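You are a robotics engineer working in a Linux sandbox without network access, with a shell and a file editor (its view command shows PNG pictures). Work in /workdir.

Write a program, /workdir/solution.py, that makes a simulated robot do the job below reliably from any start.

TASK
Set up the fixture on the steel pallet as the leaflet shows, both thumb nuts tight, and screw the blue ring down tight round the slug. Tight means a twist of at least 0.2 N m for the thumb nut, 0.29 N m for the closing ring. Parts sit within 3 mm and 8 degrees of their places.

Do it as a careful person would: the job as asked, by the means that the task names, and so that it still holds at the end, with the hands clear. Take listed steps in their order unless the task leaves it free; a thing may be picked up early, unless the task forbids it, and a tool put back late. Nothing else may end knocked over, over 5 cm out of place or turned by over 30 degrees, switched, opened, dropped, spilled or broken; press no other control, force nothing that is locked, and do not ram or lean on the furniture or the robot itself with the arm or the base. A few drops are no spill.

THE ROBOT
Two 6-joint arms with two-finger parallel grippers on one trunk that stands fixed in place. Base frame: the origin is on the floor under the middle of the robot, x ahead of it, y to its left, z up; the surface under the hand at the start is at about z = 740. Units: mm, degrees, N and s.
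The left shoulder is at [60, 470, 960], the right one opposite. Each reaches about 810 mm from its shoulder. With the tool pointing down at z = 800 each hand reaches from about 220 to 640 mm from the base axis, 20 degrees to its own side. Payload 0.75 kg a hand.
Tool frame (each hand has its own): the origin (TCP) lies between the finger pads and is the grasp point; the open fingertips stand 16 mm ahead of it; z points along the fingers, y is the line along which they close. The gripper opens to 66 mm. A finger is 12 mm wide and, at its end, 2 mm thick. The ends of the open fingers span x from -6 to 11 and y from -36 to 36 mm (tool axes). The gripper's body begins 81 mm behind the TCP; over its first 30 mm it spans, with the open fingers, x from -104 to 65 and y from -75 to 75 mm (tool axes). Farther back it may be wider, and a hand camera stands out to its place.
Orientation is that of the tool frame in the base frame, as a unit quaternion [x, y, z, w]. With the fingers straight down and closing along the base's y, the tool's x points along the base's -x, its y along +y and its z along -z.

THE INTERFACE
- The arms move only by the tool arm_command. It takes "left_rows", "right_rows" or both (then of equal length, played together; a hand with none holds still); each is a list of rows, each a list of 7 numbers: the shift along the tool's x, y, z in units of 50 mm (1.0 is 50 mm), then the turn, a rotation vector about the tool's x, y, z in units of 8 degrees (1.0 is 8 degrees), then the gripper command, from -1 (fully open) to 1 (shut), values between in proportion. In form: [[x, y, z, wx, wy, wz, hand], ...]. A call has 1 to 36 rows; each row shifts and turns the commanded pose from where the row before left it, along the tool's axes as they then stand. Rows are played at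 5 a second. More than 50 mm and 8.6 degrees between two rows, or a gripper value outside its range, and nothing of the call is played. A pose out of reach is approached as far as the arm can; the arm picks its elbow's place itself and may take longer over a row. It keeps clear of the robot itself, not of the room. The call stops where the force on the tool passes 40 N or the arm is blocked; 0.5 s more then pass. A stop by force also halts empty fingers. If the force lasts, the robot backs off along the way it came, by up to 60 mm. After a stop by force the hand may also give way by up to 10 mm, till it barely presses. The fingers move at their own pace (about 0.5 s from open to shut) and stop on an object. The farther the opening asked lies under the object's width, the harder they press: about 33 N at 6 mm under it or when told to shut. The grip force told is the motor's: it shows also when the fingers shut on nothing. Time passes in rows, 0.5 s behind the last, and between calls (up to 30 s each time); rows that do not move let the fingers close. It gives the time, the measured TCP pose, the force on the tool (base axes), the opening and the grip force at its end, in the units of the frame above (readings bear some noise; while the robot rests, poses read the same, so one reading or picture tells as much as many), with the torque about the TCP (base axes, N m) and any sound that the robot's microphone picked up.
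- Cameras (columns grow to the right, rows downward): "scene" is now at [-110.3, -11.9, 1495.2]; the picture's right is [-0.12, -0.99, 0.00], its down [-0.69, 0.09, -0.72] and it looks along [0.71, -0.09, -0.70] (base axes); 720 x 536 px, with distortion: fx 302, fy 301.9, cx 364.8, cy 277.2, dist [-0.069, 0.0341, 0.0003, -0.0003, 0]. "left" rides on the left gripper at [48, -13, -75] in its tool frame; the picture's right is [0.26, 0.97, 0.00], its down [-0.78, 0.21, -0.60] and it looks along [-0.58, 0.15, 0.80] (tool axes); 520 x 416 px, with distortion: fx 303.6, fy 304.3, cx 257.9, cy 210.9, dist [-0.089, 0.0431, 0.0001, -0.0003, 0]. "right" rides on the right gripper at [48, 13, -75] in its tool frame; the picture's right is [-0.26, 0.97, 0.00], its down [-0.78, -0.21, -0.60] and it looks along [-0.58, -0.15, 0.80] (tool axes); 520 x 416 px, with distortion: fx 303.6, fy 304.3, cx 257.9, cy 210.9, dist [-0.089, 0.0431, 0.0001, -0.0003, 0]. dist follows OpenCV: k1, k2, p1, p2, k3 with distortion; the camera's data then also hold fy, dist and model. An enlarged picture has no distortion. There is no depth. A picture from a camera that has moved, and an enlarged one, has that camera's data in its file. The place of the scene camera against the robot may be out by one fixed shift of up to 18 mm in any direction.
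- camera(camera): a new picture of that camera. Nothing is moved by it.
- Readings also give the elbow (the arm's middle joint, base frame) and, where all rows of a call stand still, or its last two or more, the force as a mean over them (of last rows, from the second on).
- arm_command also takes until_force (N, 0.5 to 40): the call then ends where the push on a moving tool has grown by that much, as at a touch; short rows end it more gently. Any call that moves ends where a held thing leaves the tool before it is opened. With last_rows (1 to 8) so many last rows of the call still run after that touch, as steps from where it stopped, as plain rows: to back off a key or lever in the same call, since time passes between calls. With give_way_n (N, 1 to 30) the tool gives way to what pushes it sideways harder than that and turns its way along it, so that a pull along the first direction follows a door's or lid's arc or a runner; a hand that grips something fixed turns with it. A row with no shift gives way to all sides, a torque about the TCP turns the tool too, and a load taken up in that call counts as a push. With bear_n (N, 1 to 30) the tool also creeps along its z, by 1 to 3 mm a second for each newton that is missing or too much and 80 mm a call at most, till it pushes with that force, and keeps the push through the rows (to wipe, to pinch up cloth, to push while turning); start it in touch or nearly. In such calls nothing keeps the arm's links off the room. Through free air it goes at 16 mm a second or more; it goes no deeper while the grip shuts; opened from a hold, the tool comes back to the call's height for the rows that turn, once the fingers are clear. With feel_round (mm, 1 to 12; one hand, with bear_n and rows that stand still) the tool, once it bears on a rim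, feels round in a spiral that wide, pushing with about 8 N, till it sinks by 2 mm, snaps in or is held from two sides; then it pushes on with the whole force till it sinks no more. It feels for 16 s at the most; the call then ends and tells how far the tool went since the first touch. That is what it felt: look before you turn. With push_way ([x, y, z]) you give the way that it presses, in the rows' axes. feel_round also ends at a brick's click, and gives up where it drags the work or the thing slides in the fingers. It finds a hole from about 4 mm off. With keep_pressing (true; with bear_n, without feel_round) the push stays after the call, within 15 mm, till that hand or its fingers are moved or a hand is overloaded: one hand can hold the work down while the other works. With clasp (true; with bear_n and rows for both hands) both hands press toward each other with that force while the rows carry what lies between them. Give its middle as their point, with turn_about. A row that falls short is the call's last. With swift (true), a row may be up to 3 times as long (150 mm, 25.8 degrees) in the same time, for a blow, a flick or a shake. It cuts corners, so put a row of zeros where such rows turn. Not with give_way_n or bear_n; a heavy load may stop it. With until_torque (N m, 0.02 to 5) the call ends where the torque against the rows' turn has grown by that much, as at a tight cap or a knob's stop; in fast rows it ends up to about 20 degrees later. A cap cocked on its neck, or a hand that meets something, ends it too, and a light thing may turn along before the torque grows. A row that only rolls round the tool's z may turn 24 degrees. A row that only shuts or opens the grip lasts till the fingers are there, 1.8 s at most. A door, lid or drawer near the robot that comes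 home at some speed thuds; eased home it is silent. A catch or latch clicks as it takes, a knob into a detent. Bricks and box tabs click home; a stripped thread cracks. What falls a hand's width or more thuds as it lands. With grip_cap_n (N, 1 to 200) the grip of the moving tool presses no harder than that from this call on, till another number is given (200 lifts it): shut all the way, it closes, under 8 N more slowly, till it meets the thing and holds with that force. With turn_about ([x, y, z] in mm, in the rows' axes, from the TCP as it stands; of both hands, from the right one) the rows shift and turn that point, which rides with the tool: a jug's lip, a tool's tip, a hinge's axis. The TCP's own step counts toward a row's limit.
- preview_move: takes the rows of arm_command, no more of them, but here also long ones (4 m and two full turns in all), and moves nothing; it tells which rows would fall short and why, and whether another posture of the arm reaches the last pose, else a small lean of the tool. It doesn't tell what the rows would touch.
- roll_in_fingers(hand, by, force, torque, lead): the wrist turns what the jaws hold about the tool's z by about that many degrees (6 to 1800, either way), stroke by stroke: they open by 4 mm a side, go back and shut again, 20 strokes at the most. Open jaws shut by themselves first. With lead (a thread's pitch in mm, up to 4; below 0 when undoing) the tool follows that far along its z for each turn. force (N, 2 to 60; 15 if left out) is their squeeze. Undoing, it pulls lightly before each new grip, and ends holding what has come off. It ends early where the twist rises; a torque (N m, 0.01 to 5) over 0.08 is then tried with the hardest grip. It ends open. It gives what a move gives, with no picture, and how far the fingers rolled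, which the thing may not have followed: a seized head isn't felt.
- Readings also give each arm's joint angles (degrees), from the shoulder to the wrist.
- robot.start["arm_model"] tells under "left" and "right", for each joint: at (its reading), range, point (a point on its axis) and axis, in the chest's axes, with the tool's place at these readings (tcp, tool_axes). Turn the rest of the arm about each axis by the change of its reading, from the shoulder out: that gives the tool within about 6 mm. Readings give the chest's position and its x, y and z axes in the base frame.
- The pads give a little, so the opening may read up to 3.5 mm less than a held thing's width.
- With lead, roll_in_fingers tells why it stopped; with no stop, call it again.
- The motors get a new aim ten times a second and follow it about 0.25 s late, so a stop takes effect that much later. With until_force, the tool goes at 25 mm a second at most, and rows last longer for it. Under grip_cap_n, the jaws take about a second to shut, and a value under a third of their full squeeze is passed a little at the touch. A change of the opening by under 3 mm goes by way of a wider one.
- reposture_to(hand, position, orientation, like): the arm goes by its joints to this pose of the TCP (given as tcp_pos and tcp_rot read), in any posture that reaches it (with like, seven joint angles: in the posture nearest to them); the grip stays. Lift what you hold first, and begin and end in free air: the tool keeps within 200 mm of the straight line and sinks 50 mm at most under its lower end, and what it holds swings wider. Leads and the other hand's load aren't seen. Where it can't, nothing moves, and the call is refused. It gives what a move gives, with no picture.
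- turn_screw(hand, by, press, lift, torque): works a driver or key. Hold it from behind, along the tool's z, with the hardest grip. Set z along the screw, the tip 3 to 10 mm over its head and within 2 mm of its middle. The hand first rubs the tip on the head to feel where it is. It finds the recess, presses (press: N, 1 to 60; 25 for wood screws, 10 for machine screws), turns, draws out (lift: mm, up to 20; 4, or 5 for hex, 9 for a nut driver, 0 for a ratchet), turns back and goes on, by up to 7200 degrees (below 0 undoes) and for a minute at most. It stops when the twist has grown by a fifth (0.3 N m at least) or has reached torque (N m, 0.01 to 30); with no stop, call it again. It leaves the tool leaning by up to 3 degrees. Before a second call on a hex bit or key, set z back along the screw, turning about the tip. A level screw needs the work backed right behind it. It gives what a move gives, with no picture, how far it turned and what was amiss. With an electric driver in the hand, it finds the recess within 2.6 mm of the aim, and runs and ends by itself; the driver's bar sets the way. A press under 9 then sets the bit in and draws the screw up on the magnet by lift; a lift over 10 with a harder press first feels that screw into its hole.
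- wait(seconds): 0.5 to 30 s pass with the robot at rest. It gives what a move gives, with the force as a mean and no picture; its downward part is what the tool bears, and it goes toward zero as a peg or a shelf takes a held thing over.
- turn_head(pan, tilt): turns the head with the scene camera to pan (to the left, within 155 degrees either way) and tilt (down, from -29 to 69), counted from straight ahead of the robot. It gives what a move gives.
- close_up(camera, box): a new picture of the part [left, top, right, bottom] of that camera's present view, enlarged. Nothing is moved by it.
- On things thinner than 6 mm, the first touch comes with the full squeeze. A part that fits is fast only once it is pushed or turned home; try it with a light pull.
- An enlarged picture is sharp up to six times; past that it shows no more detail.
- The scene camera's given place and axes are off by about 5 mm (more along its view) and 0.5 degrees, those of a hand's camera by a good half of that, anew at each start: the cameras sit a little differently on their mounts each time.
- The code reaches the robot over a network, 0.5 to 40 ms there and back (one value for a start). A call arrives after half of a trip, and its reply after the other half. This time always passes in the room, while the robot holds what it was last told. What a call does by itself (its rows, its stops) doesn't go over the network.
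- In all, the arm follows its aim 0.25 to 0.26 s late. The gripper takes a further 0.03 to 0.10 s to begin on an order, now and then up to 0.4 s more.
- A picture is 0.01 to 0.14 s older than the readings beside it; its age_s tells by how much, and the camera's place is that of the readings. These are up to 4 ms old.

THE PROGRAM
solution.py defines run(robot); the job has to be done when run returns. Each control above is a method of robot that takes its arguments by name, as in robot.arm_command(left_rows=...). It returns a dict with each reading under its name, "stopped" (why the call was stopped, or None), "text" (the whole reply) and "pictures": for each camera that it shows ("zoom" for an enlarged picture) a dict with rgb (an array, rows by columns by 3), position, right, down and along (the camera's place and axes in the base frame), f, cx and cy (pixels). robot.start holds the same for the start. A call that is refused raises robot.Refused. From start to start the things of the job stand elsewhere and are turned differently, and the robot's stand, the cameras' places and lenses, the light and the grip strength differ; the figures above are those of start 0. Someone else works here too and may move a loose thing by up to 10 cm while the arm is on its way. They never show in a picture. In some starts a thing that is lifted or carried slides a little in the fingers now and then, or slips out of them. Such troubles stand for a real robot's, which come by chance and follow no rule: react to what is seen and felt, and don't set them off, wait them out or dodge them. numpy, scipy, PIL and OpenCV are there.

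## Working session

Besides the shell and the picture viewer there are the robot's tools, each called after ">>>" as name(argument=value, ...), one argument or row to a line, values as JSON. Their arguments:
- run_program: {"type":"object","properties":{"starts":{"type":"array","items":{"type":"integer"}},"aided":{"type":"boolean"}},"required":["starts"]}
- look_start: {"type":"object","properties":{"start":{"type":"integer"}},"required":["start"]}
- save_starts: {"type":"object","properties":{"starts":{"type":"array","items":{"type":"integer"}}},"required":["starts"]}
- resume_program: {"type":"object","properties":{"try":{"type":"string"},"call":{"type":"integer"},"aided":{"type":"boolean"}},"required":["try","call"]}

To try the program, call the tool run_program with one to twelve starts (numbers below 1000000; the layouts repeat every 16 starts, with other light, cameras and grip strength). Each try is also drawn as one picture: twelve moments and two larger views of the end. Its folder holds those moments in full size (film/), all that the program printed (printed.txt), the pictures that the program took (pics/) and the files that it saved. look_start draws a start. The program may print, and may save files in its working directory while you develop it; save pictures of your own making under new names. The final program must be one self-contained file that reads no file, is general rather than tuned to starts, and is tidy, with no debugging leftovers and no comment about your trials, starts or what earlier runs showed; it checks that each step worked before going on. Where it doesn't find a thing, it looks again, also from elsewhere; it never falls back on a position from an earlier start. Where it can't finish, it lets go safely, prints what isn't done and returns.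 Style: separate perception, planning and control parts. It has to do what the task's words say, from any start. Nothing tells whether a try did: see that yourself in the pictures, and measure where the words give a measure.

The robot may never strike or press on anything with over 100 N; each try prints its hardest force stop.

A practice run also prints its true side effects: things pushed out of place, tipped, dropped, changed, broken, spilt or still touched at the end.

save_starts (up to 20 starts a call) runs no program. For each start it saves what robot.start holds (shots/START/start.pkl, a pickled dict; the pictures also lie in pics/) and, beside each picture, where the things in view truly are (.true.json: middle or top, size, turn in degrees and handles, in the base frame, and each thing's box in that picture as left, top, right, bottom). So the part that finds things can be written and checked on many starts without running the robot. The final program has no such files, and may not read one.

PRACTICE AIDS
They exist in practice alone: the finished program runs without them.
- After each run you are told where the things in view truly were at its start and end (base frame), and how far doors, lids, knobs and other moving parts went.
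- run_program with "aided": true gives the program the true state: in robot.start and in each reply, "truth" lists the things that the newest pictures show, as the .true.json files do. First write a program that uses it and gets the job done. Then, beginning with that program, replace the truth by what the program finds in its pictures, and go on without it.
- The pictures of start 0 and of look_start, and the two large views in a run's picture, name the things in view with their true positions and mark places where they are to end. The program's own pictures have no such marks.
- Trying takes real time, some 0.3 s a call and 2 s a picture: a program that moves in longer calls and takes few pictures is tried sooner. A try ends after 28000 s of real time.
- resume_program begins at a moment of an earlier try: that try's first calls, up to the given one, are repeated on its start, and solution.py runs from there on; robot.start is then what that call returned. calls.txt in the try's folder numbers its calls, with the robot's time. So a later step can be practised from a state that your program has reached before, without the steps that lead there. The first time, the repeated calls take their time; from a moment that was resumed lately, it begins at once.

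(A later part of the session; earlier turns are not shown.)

View /workdir/v/a.png

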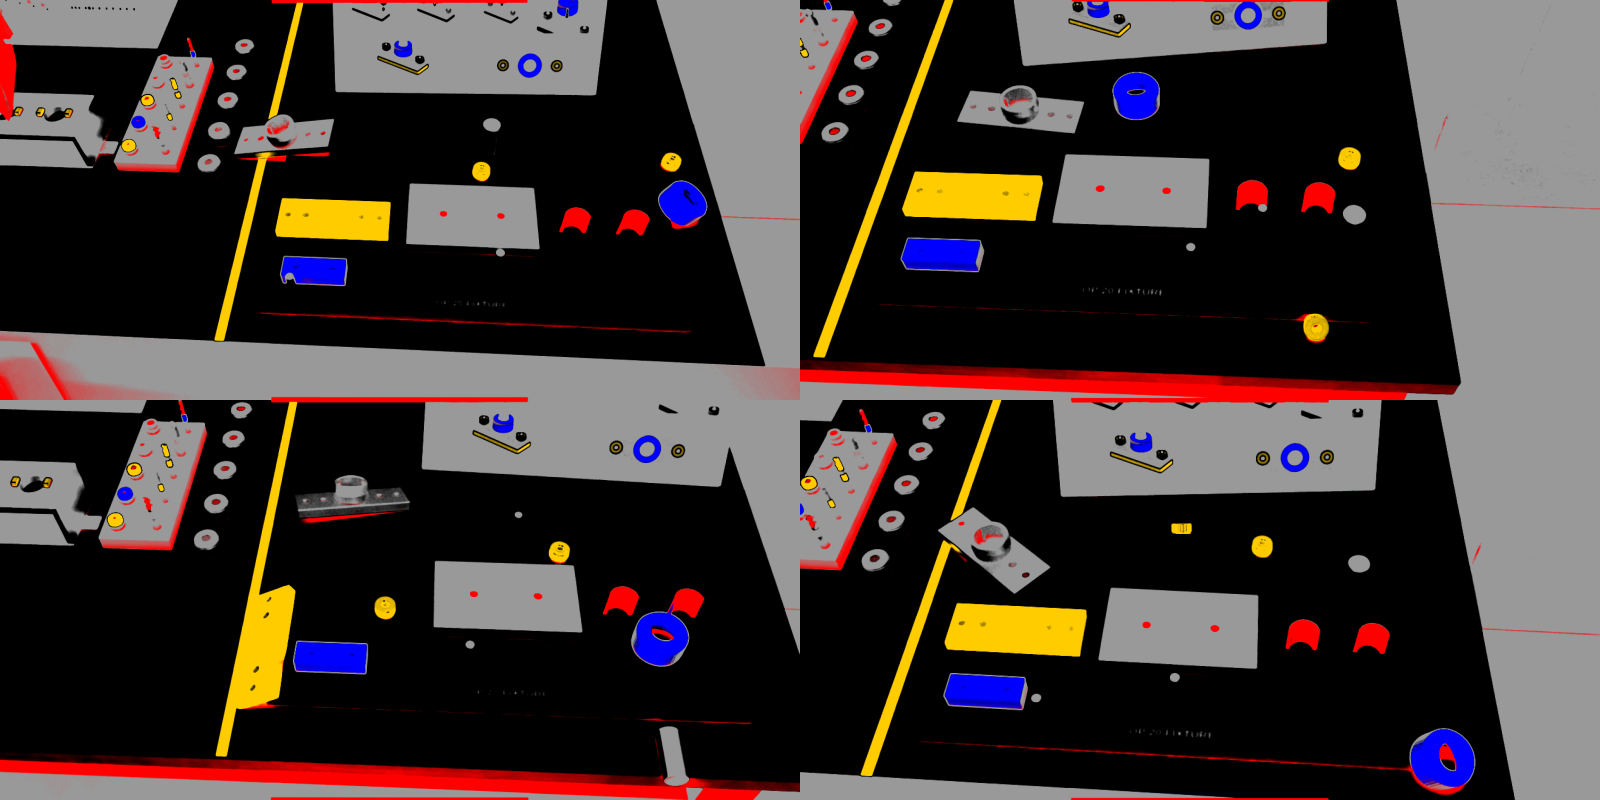

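```bash
cd /workdir && ls -la . src dev runs && wc -l src/*.py
```

```text
.:
total 52
drwxr-xr-x  9 agent agent 4096 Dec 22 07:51 .
drwxr-xr-x 22 root  root  4096 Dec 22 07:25 ..
drwxr-xr-x  3 agent agent 4096 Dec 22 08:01 dev
drwxr-xr-x  2 agent agent 4096 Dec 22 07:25 pics
drwxr-xr-x 22 agent agent 4096 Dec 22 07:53 runs
drwxr-xr-x 18 agent agent 4096 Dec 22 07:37 shots
-rw-r--r--  1 agent agent 4691 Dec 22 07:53 solution.py
drwxr-xr-x  2 agent agent 4096 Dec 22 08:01 src
drwxr-xr-x  3 agent agent 4096 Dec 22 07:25 start0
-rw-r--r--  1 agent agent  745 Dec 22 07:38 tab.py
drwxr-xr-x  2 agent agent 4096 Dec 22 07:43 v

dev:
total 68
drwxr-xr-x 3 agent agent 4096 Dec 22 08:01 .
drwxr-xr-x 9 agent agent 4096 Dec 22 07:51 ..
drwxr-xr-x 2 agent agent 4096 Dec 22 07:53 __pycache__
-rw-r--r-- 1 agent agent  986 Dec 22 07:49 bev0.py
-rw-r--r-- 1 agent agent 2577 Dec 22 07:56 dimfit.py
-rw-r--r-- 1 agent agent 1415 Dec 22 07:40 e1.py
-rw-r--r-- 1 agent agent  270 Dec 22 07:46 e2.py
-rw-r--r-- 1 agent agent 2080 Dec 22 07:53 e3.py
-rw-r--r-- 1 agent agent 2611 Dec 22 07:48 explib.py
-rw-r--r-- 1 agent agent 1568 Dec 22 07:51 lib.py
-rw-r--r-- 1 agent agent  507 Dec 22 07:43 mont.py
-rw-r--r-- 1 agent agent  936 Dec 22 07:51 t1.py
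-rw-r--r-- 1 agent agent  745 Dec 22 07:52 t2.py
-rw-r--r-- 1 agent agent  945 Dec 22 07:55 t3.py
-rw-r--r-- 1 agent agent 1942 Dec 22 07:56 t4.py
-rw-r--r-- 1 agent agent 2948 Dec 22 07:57 t5.py
-rw-r--r-- 1 agent agent 1635 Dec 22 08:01 t6.py

runs:
total 88
drwxr-xr-x 22 agent agent 4096 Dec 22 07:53 .
drwxr-xr-x  9 agent agent 4096 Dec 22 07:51 ..
drwxr-xr-x  3 agent agent 4096 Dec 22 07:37 002_start1
drwxr-xr-x  4 agent agent 4096 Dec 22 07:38 003_start1
drwxr-xr-x  4 agent agent 4096 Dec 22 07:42 004_start0
drwxr-xr-x  4 agent agent 4096 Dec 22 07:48 005_start0
drwxr-xr-x  4 agent agent 4096 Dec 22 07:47 005_start1
drwxr-xr-x  4 agent agent 4096 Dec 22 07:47 005_start10
drwxr-xr-x  4 agent agent 4096 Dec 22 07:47 005_start11
drwxr-xr-x  4 agent agent 4096 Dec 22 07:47 005_start2
drwxr-xr-x  4 agent agent 4096 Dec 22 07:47 005_start3
drwxr-xr-x  4 agent agent 4096 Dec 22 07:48 005_start4
drwxr-xr-x  4 agent agent 4096 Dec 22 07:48 005_start5
drwxr-xr-x  4 agent agent 4096 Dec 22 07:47 005_start6
drwxr-xr-x  4 agent agent 4096 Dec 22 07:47 005_start7
drwxr-xr-x  4 agent agent 4096 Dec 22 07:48 005_start8
drwxr-xr-x  4 agent agent 4096 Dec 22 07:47 005_start9
drwxr-xr-x  4 agent agent 4096 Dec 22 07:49 006_start12
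drwxr-xr-x  4 agent agent 4096 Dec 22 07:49 006_start13
drwxr-xr-x  4 agent agent 4096 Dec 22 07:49 006_start14
drwxr-xr-x  4 agent agent 4096 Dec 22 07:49 006_start15
drwxr-xr-x  4 agent agent 4096 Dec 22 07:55 007_start1

src:
total 56
drwxr-xr-x 2 agent agent  4096 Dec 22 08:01 .
drwxr-xr-x 9 agent agent  4096 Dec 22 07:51 ..
-rw-r--r-- 1 agent agent 11039 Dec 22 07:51 a_geometry.py
-rw-r--r-- 1 agent agent  5738 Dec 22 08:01 b_models.py
-rw-r--r-- 1 agent agent 11747 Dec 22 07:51 c_vision.py
-rw-r--r-- 1 agent agent 10349 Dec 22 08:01 d_survey.py
-rw-r--r-- 1 agent agent  2788 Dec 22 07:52 f_kinematics.py
  259 src/a_geometry.py
  148 src/b_models.py
  248 src/c_vision.py
  192 src/d_survey.py
   55 src/f_kinematics.py
  902 total
```

```bash
cd /workdir && cat src/a_geometry.py src/b_models.py
```

```text
"""Builds the slug fixture on the steel pallet with two soft arms.

The file has five parts: geometry (poses and part models), perception (fitting the
models to pictures), control (driving the arms), planning (grasps and paths) and the
job itself. Lengths are in mm, angles in degrees unless a name says otherwise.
"""
import itertools

import cv2
import numpy as np
from scipy.spatial import ConvexHull
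from scipy.spatial.transform import Rotation

# =====================================================================================
# GEOMETRY
# =====================================================================================

X, Y, Z = np.eye(3)


def unit(v):
    v = np.asarray(v, float)
    return v / np.maximum(np.linalg.norm(v, axis=-1, keepdims=True), 1e-12)


def norm(v):
    return float(np.linalg.norm(v))


def frame(rotation=None, origin=(0, 0, 0)):
    pose = np.eye(4)
    if rotation is not None:
        pose[:3, :3] = rotation
    pose[:3, 3] = origin
    return pose


def shift(x, y=None, z=None):
    return frame(origin=x if y is None else (x, y, z))


def turn(axis, angle, about=(0, 0, 0)):
    rotation = cv2.Rodrigues(unit(axis) * np.radians(angle))[0]
    return frame(rotation, np.asarray(about) - rotation @ about)


def inverse(pose):
    return frame(pose[:3, :3].T, -pose[:3, :3].T @ pose[:3, 3])


def carry(pose, points):
    return np.asarray(points) @ pose[:3, :3].T + pose[:3, 3]


def screw(twist, about):
    """The motion of a twist (shift, rotation vector in radians) about a point."""
    rotation = cv2.Rodrigues(np.asarray(twist[3:], float))[0]
    return frame(rotation, about + twist[:3] - rotation @ about)


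def twist_to(start, end):
    """The twist about the origin of start that takes start to end."""
    rotation = Rotation.from_matrix(end[:3, :3] @ start[:3, :3].T)
    return np.concatenate([end[:3, 3] - start[:3, 3], rotation.as_rotvec()])


def between(start, end, share):
    return screw(share * twist_to(start, end), start[:3, 3]) @ start


def gap(start, end):
    """Distance and angle between two poses."""
    twist = twist_to(start, end)
    return norm(twist[:3]), np.degrees(norm(twist[3:]))


def angle_between(a, b):
    return float(np.degrees(np.arccos(np.clip(unit(a) @ unit(b), -1, 1))))


def swing(a, b, about=(0, 0, 0)):
    """The smallest turn that takes direction a to direction b."""
    axis = np.cross(a, b)
    if norm(axis) < 1e-9:
        axis = np.cross(a, X if abs(unit(a)[0]) < 0.9 else Y)
    return turn(axis, angle_between(a, b), about)


def bearing(v):
    return float(np.degrees(np.arctan2(v[1], v[0])))


def heading(angle):
    return np.array([np.cos(np.radians(angle)), np.sin(np.radians(angle)), 0.0])


def wrapped(angle, period=360.0):
    return (angle + period / 2) % period - period / 2


def spread(shift_mm, turn_deg):
    """Standard deviations of a twist, from one or three numbers for each half."""
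    return np.concatenate([np.broadcast_to(shift_mm, 3), np.radians(np.broadcast_to(turn_deg, 3))])


class Solid:
    """A convex piece, bounded by planes and perhaps by an upright cylinder, perhaps bored."""

    def __init__(self, normals, offsets, bevel=0.4, centre=(0, 0), outer=None, inner=None):
        self.normals, self.offsets = np.array(normals, float), np.array(offsets, float)
        self.bevel, self.centre, self.outer, self.inner = bevel, np.array(centre, float), outer, inner

    def distance(self, points):
        """A lower bound of the distance from the piece, below zero inside."""
        result = (points @ self.normals.T - self.offsets).max(-1)
        if self.outer:
            radius = np.linalg.norm(points[..., :2] - self.centre, axis=-1)
            result = np.maximum(result, radius - self.outer)
            if self.inner:
                result = np.maximum(result, self.inner - radius)
        return result

    def _within(self, starts, ways, radius):
        rel = starts[:, :2] - self.centre
        a = np.maximum((ways[:, :2] ** 2).sum(1), 1e-9)
        b = (rel * ways[:, :2]).sum(1)
        root = np.sqrt(np.maximum(b * b - a * ((rel ** 2).sum(1) - radius ** 2), 0))
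        return (-b - root) / a, (-b + root) / a

    def blocks(self, starts, eye, grow):
        """Which of the points the piece, grown by so much, hides from the eye."""
        ways = eye - starts
        slope = ways @ self.normals.T
        slope[np.abs(slope) < 1e-9] = 1e-9
        hit = (self.offsets + grow - starts @ self.normals.T) / slope
        enter = np.where(slope < 0, hit, 0).max(1).clip(0)
        leave = np.where(slope > 0, hit, 1).min(1).clip(None, 1)
        if self.outer:
            first, last = self._within(starts, ways, self.outer + grow)
            enter, leave = np.maximum(enter, first), np.minimum(leave, last)
        length = leave - enter
        if self.inner:
            first, last = self._within(starts, ways, self.inner - grow)
            length = length - (np.minimum(leave, last) - np.maximum(enter, first)).clip(0)
        return length > 1e-6


class Shape:
    """A rigid thing: solids that fill it, points on its skin and edges that cameras see.

    An edge point is a row of place, tangent, the normals of its two faces, a weight and a
    flag for hollow edges, which show only where both faces do.
    """

    def __init__(self):
        self.solids, self.barrels = [], []
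        self.edges = np.zeros((0, 14))
        self.skin = np.zeros((0, 3))

    @property
    def middle(self):
        return (self.skin.min(0) + self.skin.max(0)) / 2

    @property
    def radius(self):
        return norm(self.skin.max(0) - self.skin.min(0)) / 2

    def _add_edges(self, points, tangents, face_a, face_b, weight, hollow):
        columns = [np.broadcast_to(c, points.shape) for c in (points, tangents, face_a, face_b)]
        extra = np.tile([weight, hollow], (len(points), 1))
        self.edges = np.vstack([self.edges, np.hstack(columns + [extra])])

    def line(self, start, end, face_a, face_b, weight=1.0, step=2.5):
        start, end = np.array(start, float), np.array(end, float)
        count = int(np.clip(round(norm(end - start) / step), 2, 45))
        shares = (np.arange(count)[:, None] + 0.5) / count
        self._add_edges(start + shares * (end - start), unit(end - start), face_a, face_b, weight, 0)

    def circle(self, radius, z, face_a, face_b, centre=(0, 0), weight=1.0, hollow=0, half_angle=180):
        """A level circle or arc; faces are given by their (outward, upward) normals."""
        count = int(np.clip(round(radius * 1.6), 24, 48) * half_angle / 180)
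        angles = np.radians(((np.arange(count) + 0.5) / count * 2 - 1) * half_angle + 90)
        out = np.stack([np.cos(angles), np.sin(angles), np.zeros(count)], 1)
        faces = [unit(out * face[0] + Z * face[1]) for face in (face_a, face_b)]
        self._add_edges(out * radius + (*centre, z), np.cross(Z, out), *faces, weight, hollow)

    def barrel(self, radius, low, high, centre=(0, 0), weight=1.0, half_angle=180):
        """A round wall, whose outline depends on where it is seen from."""
        self.barrels.append((radius, low, high, np.array(centre, float), weight, half_angle))

    def tube(self, outer, low, high, inner=None, centre=(0, 0), bevel=0.4, cut=None):
        """A round solid; with cut, only its part beyond that y."""
        normals, offsets = [Z, -Z], [high, -low]
        if cut is not None:
            normals, offsets = normals + [-Y], offsets + [-cut]
        self.solids.append(Solid(normals, offsets, bevel, centre, outer, inner))
        levels = np.linspace(low, high, int((high - low) / 5) + 2)
        rings = [(outer, z) for z in levels]
        rings += [(r, z) for r in np.arange(inner or 0.1, outer - 2, 5) for z in (low, high)]
        for radius, z in rings:
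            angles = np.linspace(0, 2 * np.pi, max(int(radius * 0.4 + 1) * 4, 8), endpoint=False)
            points = np.stack([np.cos(angles), np.sin(angles), 0 * angles], 1) * radius + (*centre, z)
            if cut is not None:
                points[:, 1] = np.maximum(points[:, 1], cut)
            self.skin = np.vstack([self.skin, points])

    def hull(self, corners, bevel=0.4, step=5.0):
        """A convex solid round the given corners."""
        corners = np.array(corners, float)
        hull = ConvexHull(corners)
        planes = np.unique(hull.equations.round(6), axis=0)
        self.solids.append(Solid(planes[:, :3], -planes[:, 3], bevel))
        skin = [corners]
        for a, b, c in corners[hull.simplices]:
            count = int(max(norm(b - a), norm(c - a), norm(c - b)) / step) + 1
            i, j = np.triu_indices(count + 1)
            skin.append(a + np.outer(i / count, b - a) + np.outer((count - j) / count, c - a))
        skin = np.vstack(skin)
        keep = np.unique(np.round(skin / step), axis=0, return_index=True)[1]
        self.skin = np.vstack([self.skin, corners, skin[keep]])

    def box(self, low, high, step=5.0):
        self.hull(list(itertools.product(*zip(low, high))), step=step)

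    def slab(self, length, width, low, high, foot_weight=0.4, step=5.0):
        """A box on the origin with its edges."""
        half = np.array([length / 2, width / 2, 0])
        self.box(-half + Z * low, half + Z * high, step)
        for side, along in ((X, Y), (Y, -X), (-X, -Y), (-Y, X)):
            start, end = (side - along) * half, (side + along) * half
            self.line(start + Z * high, end + Z * high, Z, side, step=step * 0.8)
            self.line(start + Z * low, end + Z * low, -Z, side, foot_weight, step * 0.8)
            self.line(end + Z * low, end + Z * high, side, along, foot_weight, step * 0.8)

    def outline(self, eye):
        """Points, tangents and weights of the edges that face an eye given in the shape's frame."""
        to_eye = unit(eye - self.edges[:, :3])
        sees_a = (to_eye * self.edges[:, 6:9]).sum(1) > 0.05
        sees_b = (to_eye * self.edges[:, 9:12]).sum(1) > 0.05
        shown = self.edges[np.where(self.edges[:, 13] > 0, sees_a & sees_b, sees_a | sees_b)]
        rows = [shown[:, [0, 1, 2, 3, 4, 5, 12]]]
        for radius, low, high, centre, weight, half_angle in self.barrels:
            away = eye[:2] - centre
            if norm(away) < radius * 1.05:
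                continue
            count = max(int((high - low) / 2), 3)
            levels = low + (np.arange(count) + 0.5) / count * (high - low)
            for sign in (-1, 1):
                angle = bearing(away) + sign * np.degrees(np.arccos(radius / norm(away)))
                if abs(wrapped(angle - 90)) <= half_angle:
                    x, y = centre + radius * heading(angle)[:2]
                    rows.append([[x, y, z, 0, 0, 1, weight] for z in levels])
        rows = np.vstack(rows)
        for solid in self.solids:
            rows = rows[~solid.blocks(rows[:, :3], eye, -solid.bevel)]
        return rows[:, :3], rows[:, 3:6], rows[:, 6]

    def distance(self, points):
        return np.min([solid.distance(points) for solid in self.solids], axis=0)


# The kit. A part's origin is the middle of its foot and its z points up; a jaw's origin lies
# on the axis of its bore, with its back toward y.
BENCH_Z, BOARD_THICKNESS = 740.0, 18.0
BOARD_Z = BENCH_Z + BOARD_THICKNESS
BOARD_SIZE = np.array([540.0, 300.0])
PALLET_TOP, STUD_TOP, STUD_X, PIN_X = 20.0, 68.6, 62.0, 38.0
RISER_TOP, FLANGE_TOP, BOSS_TOP = 14.0, 12.0, 36.0
HEIGHT = dict(pin=40.0, slug=58.0, nut=17.0, ring=30.0, jaw=38.0, riser=RISER_TOP, chuck=BOSS_TOP)
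ROUND_KINDS = ('pin', 'slug', 'nut', 'ring')
UP, DOWN, OUT, IN = (0, 1), (0, -1), (1, 0), (-1, 0)


def drill(shape, z, holes, face=UP):
    for (x, radius), sign in itertools.product(holes, (-1, 1)):
        shape.circle(radius, z, face, face, centre=(sign * x, 0), weight=1.5)


def make_pallet():
    shape = Shape()
    shape.slab(169.8, 99.8, 0, PALLET_TOP)
    drill(shape, PALLET_TOP, [(PIN_X, 5.35)])
    for x in (-STUD_X, STUD_X):
        shape.tube(4.0, PALLET_TOP, STUD_TOP, centre=(x, 0), bevel=1.0)
        shape.barrel(3.85, PALLET_TOP + 1, STUD_TOP - 2, (x, 0), 0.6)
        shape.circle(3.0, STUD_TOP, UP, (1, 1), (x, 0), 0.6)
    return shape


def make_plate(thickness):
    shape = Shape()
    shape.slab(149.7, 55.8, 0.2, thickness - 0.1)
    for z, face in ((thickness - 0.1, UP), (0.2, DOWN)):
        drill(shape, z, [(PIN_X, 5.43), (STUD_X, 4.78)], face)
    return shape


def make_chuck():
    shape = make_plate(FLANGE_TOP)
    shape.tube(23.0, FLANGE_TOP, BOSS_TOP, 18.5, bevel=1.3)
    shape.barrel(23.0, FLANGE_TOP + 8, BOSS_TOP - 2, weight=0.5)
    shape.circle(21.85, BOSS_TOP, UP, (1, 1), weight=0.8)
    shape.circle(19.65, BOSS_TOP, UP, (-1, 1), weight=0.6)
    shape.circle(18.45, BOSS_TOP - 1.2, IN, (-1, 1), weight=0.8)
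    shape.circle(22.7, FLANGE_TOP, UP, OUT, weight=0.5, hollow=1)
    return shape


def make_rod(radius, length, chamfer, depth):
    shape = Shape()
    shape.tube(radius, 0, length, bevel=chamfer + 0.2)
    shape.barrel(radius, depth, length - depth, weight=0.7)
    for end, face, sign in ((length, UP, 1), (0, DOWN, -1)):
        shape.circle(radius - chamfer, end, face, (1, sign))
        shape.circle(radius, end - sign * depth, OUT, (1, sign), weight=0.7)
    return shape


def make_nut():
    shape = Shape()
    shape.tube(13.0, 5.0, 17.0, 4.3, bevel=1.0)
    shape.tube(8.0, 0.0, 7.0, 4.3, bevel=1.0)
    shape.barrel(12.9, 6.0, 15.5)
    shape.barrel(8.0, 0.5, 4.5, weight=0.5)
    shape.circle(12.25, 17.0, UP, (1, 1))
    shape.circle(12.9, 5.7, DOWN, OUT)
    shape.circle(7.95, 0.4, DOWN, OUT, weight=0.7)
    for end, face, sign in ((17.0, UP, 1), (0.0, DOWN, -1)):
        shape.circle(5.04, end, face, (-1, sign))
        shape.circle(4.3, end - sign * 0.9, (-1, sign), (-1, sign), weight=0.7)
    return shape


def make_ring():
    shape = Shape()
    shape.tube(29.0, 0.0, 26.0, 23.3, bevel=1.3)
    shape.tube(27.0, 24.0, 30.0, 14.1, bevel=1.3)
    shape.barrel(29.0, 2.0, 24.0)
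    shape.circle(25.85, 30.0, UP, (1, 1))
    shape.circle(14.8, 30.0, UP, (-1, 1))
    shape.circle(14.1, 29.0, IN, (-1, 1), weight=0.6)
    shape.circle(28.5, 0.5, OUT, DOWN)
    shape.circle(24.0, 0.0, DOWN, DOWN)
    return shape


def make_jaw():
    outer, inner, cut, top = 18.1, 12.95, 2.0, 37.7
    shape = Shape()
    shape.tube(outer, 0, 38.0, inner, bevel=0.8, cut=cut)
    shape.barrel(outer, 1, top - 1, half_angle=83)
    shape.circle(outer, top - 0.2, UP, OUT, half_angle=83)
    shape.circle(14.8, top, UP, (-1, 1), half_angle=82, weight=0.5)
    shape.circle(outer, 0.3, DOWN, OUT, half_angle=83)
    shape.circle(inner, 0.1, DOWN, IN, half_angle=81)
    for sign in (-1, 1):
        far, near = (sign * np.sqrt(radius ** 2 - cut ** 2) for radius in (outer, inner))
        shape.line((far, cut, 1), (far, cut, top - 1), -Y, sign * X, step=2)
        shape.line((near, cut, 1), (near, cut, top - 3), -Y, -sign * X, 0.4, step=2)
        shape.line((near, cut, 0.1), (far, cut, 0.1), -Y, -Z, step=1.5)
    return shape


def make_board():
    shape = Shape()
    shape.slab(*BOARD_SIZE, -BOARD_THICKNESS, 0, 0.3, step=12)
    return shape


def make_holder():
    shape = Shape()
    shape.slab(80.0, 30.0, 0, 20.0)
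    drill(shape, 20.0, [(20.0, 6.0)])
    return shape


def make_finger(side):
    """One finger in the tool's frame when the gripper is shut."""
    def section(z):
        back = 16.0 - z
        wide, inner, outer = 5.05 + 0.308 * back, 0.065 * back, 0.3 + 0.262 * back
        return [np.array([2.55 + a * (wide - c), side * b, z])
                for a in (1, -1) for b, c in ((inner, 0), (outer, 0.06 * back))]

    shape, tip, waist = Shape(), section(16.0), section(-24.0)
    shape.hull(tip + section(-40.0), bevel=1.0, step=3)
    shape.hull(section(-36.0) + [(x, side * y, z) for x in (-27, 32) for y in (4, 25) for z in (-48, -81)], step=8)
    shape.line(tip[0], waist[0], -side * Y, unit((1, 0, 0.3)), step=1.5)
    shape.line(tip[2], waist[2], -side * Y, unit((-1, 0, 0.3)), step=1.5)
    shape.line(tip[1], waist[1], unit((0, side, 0.3)), unit((1, 0, 0.3)), step=1.5)
    shape.line(tip[0], tip[2], -side * Y, Z, 2.0, step=1.0)
    return shape


def make_palm():
    """The gripper's body with its cameras."""
    shape = Shape()
    shape.box((-28, -92, -125), (40, 92, -81), 12)
    shape.box((-110, -30, -175), (30, 30, -102), 12)
    shape.box((46, -30, -105), (70, 30, -68), 8)
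    return shape


SHAPES = dict(pallet=make_pallet(), riser=make_plate(RISER_TOP), chuck=make_chuck(), nut=make_nut(),
              pin=make_rod(5.0, 40.0, 1.25, 1.4), slug=make_rod(12.5, 58.0, 1.4, 1.7), ring=make_ring(),
              jaw=make_jaw(), board=make_board(), holder=make_holder(), palm=make_palm())
FINGERS = {side: make_finger(side) for side in (-1, 1)}
```

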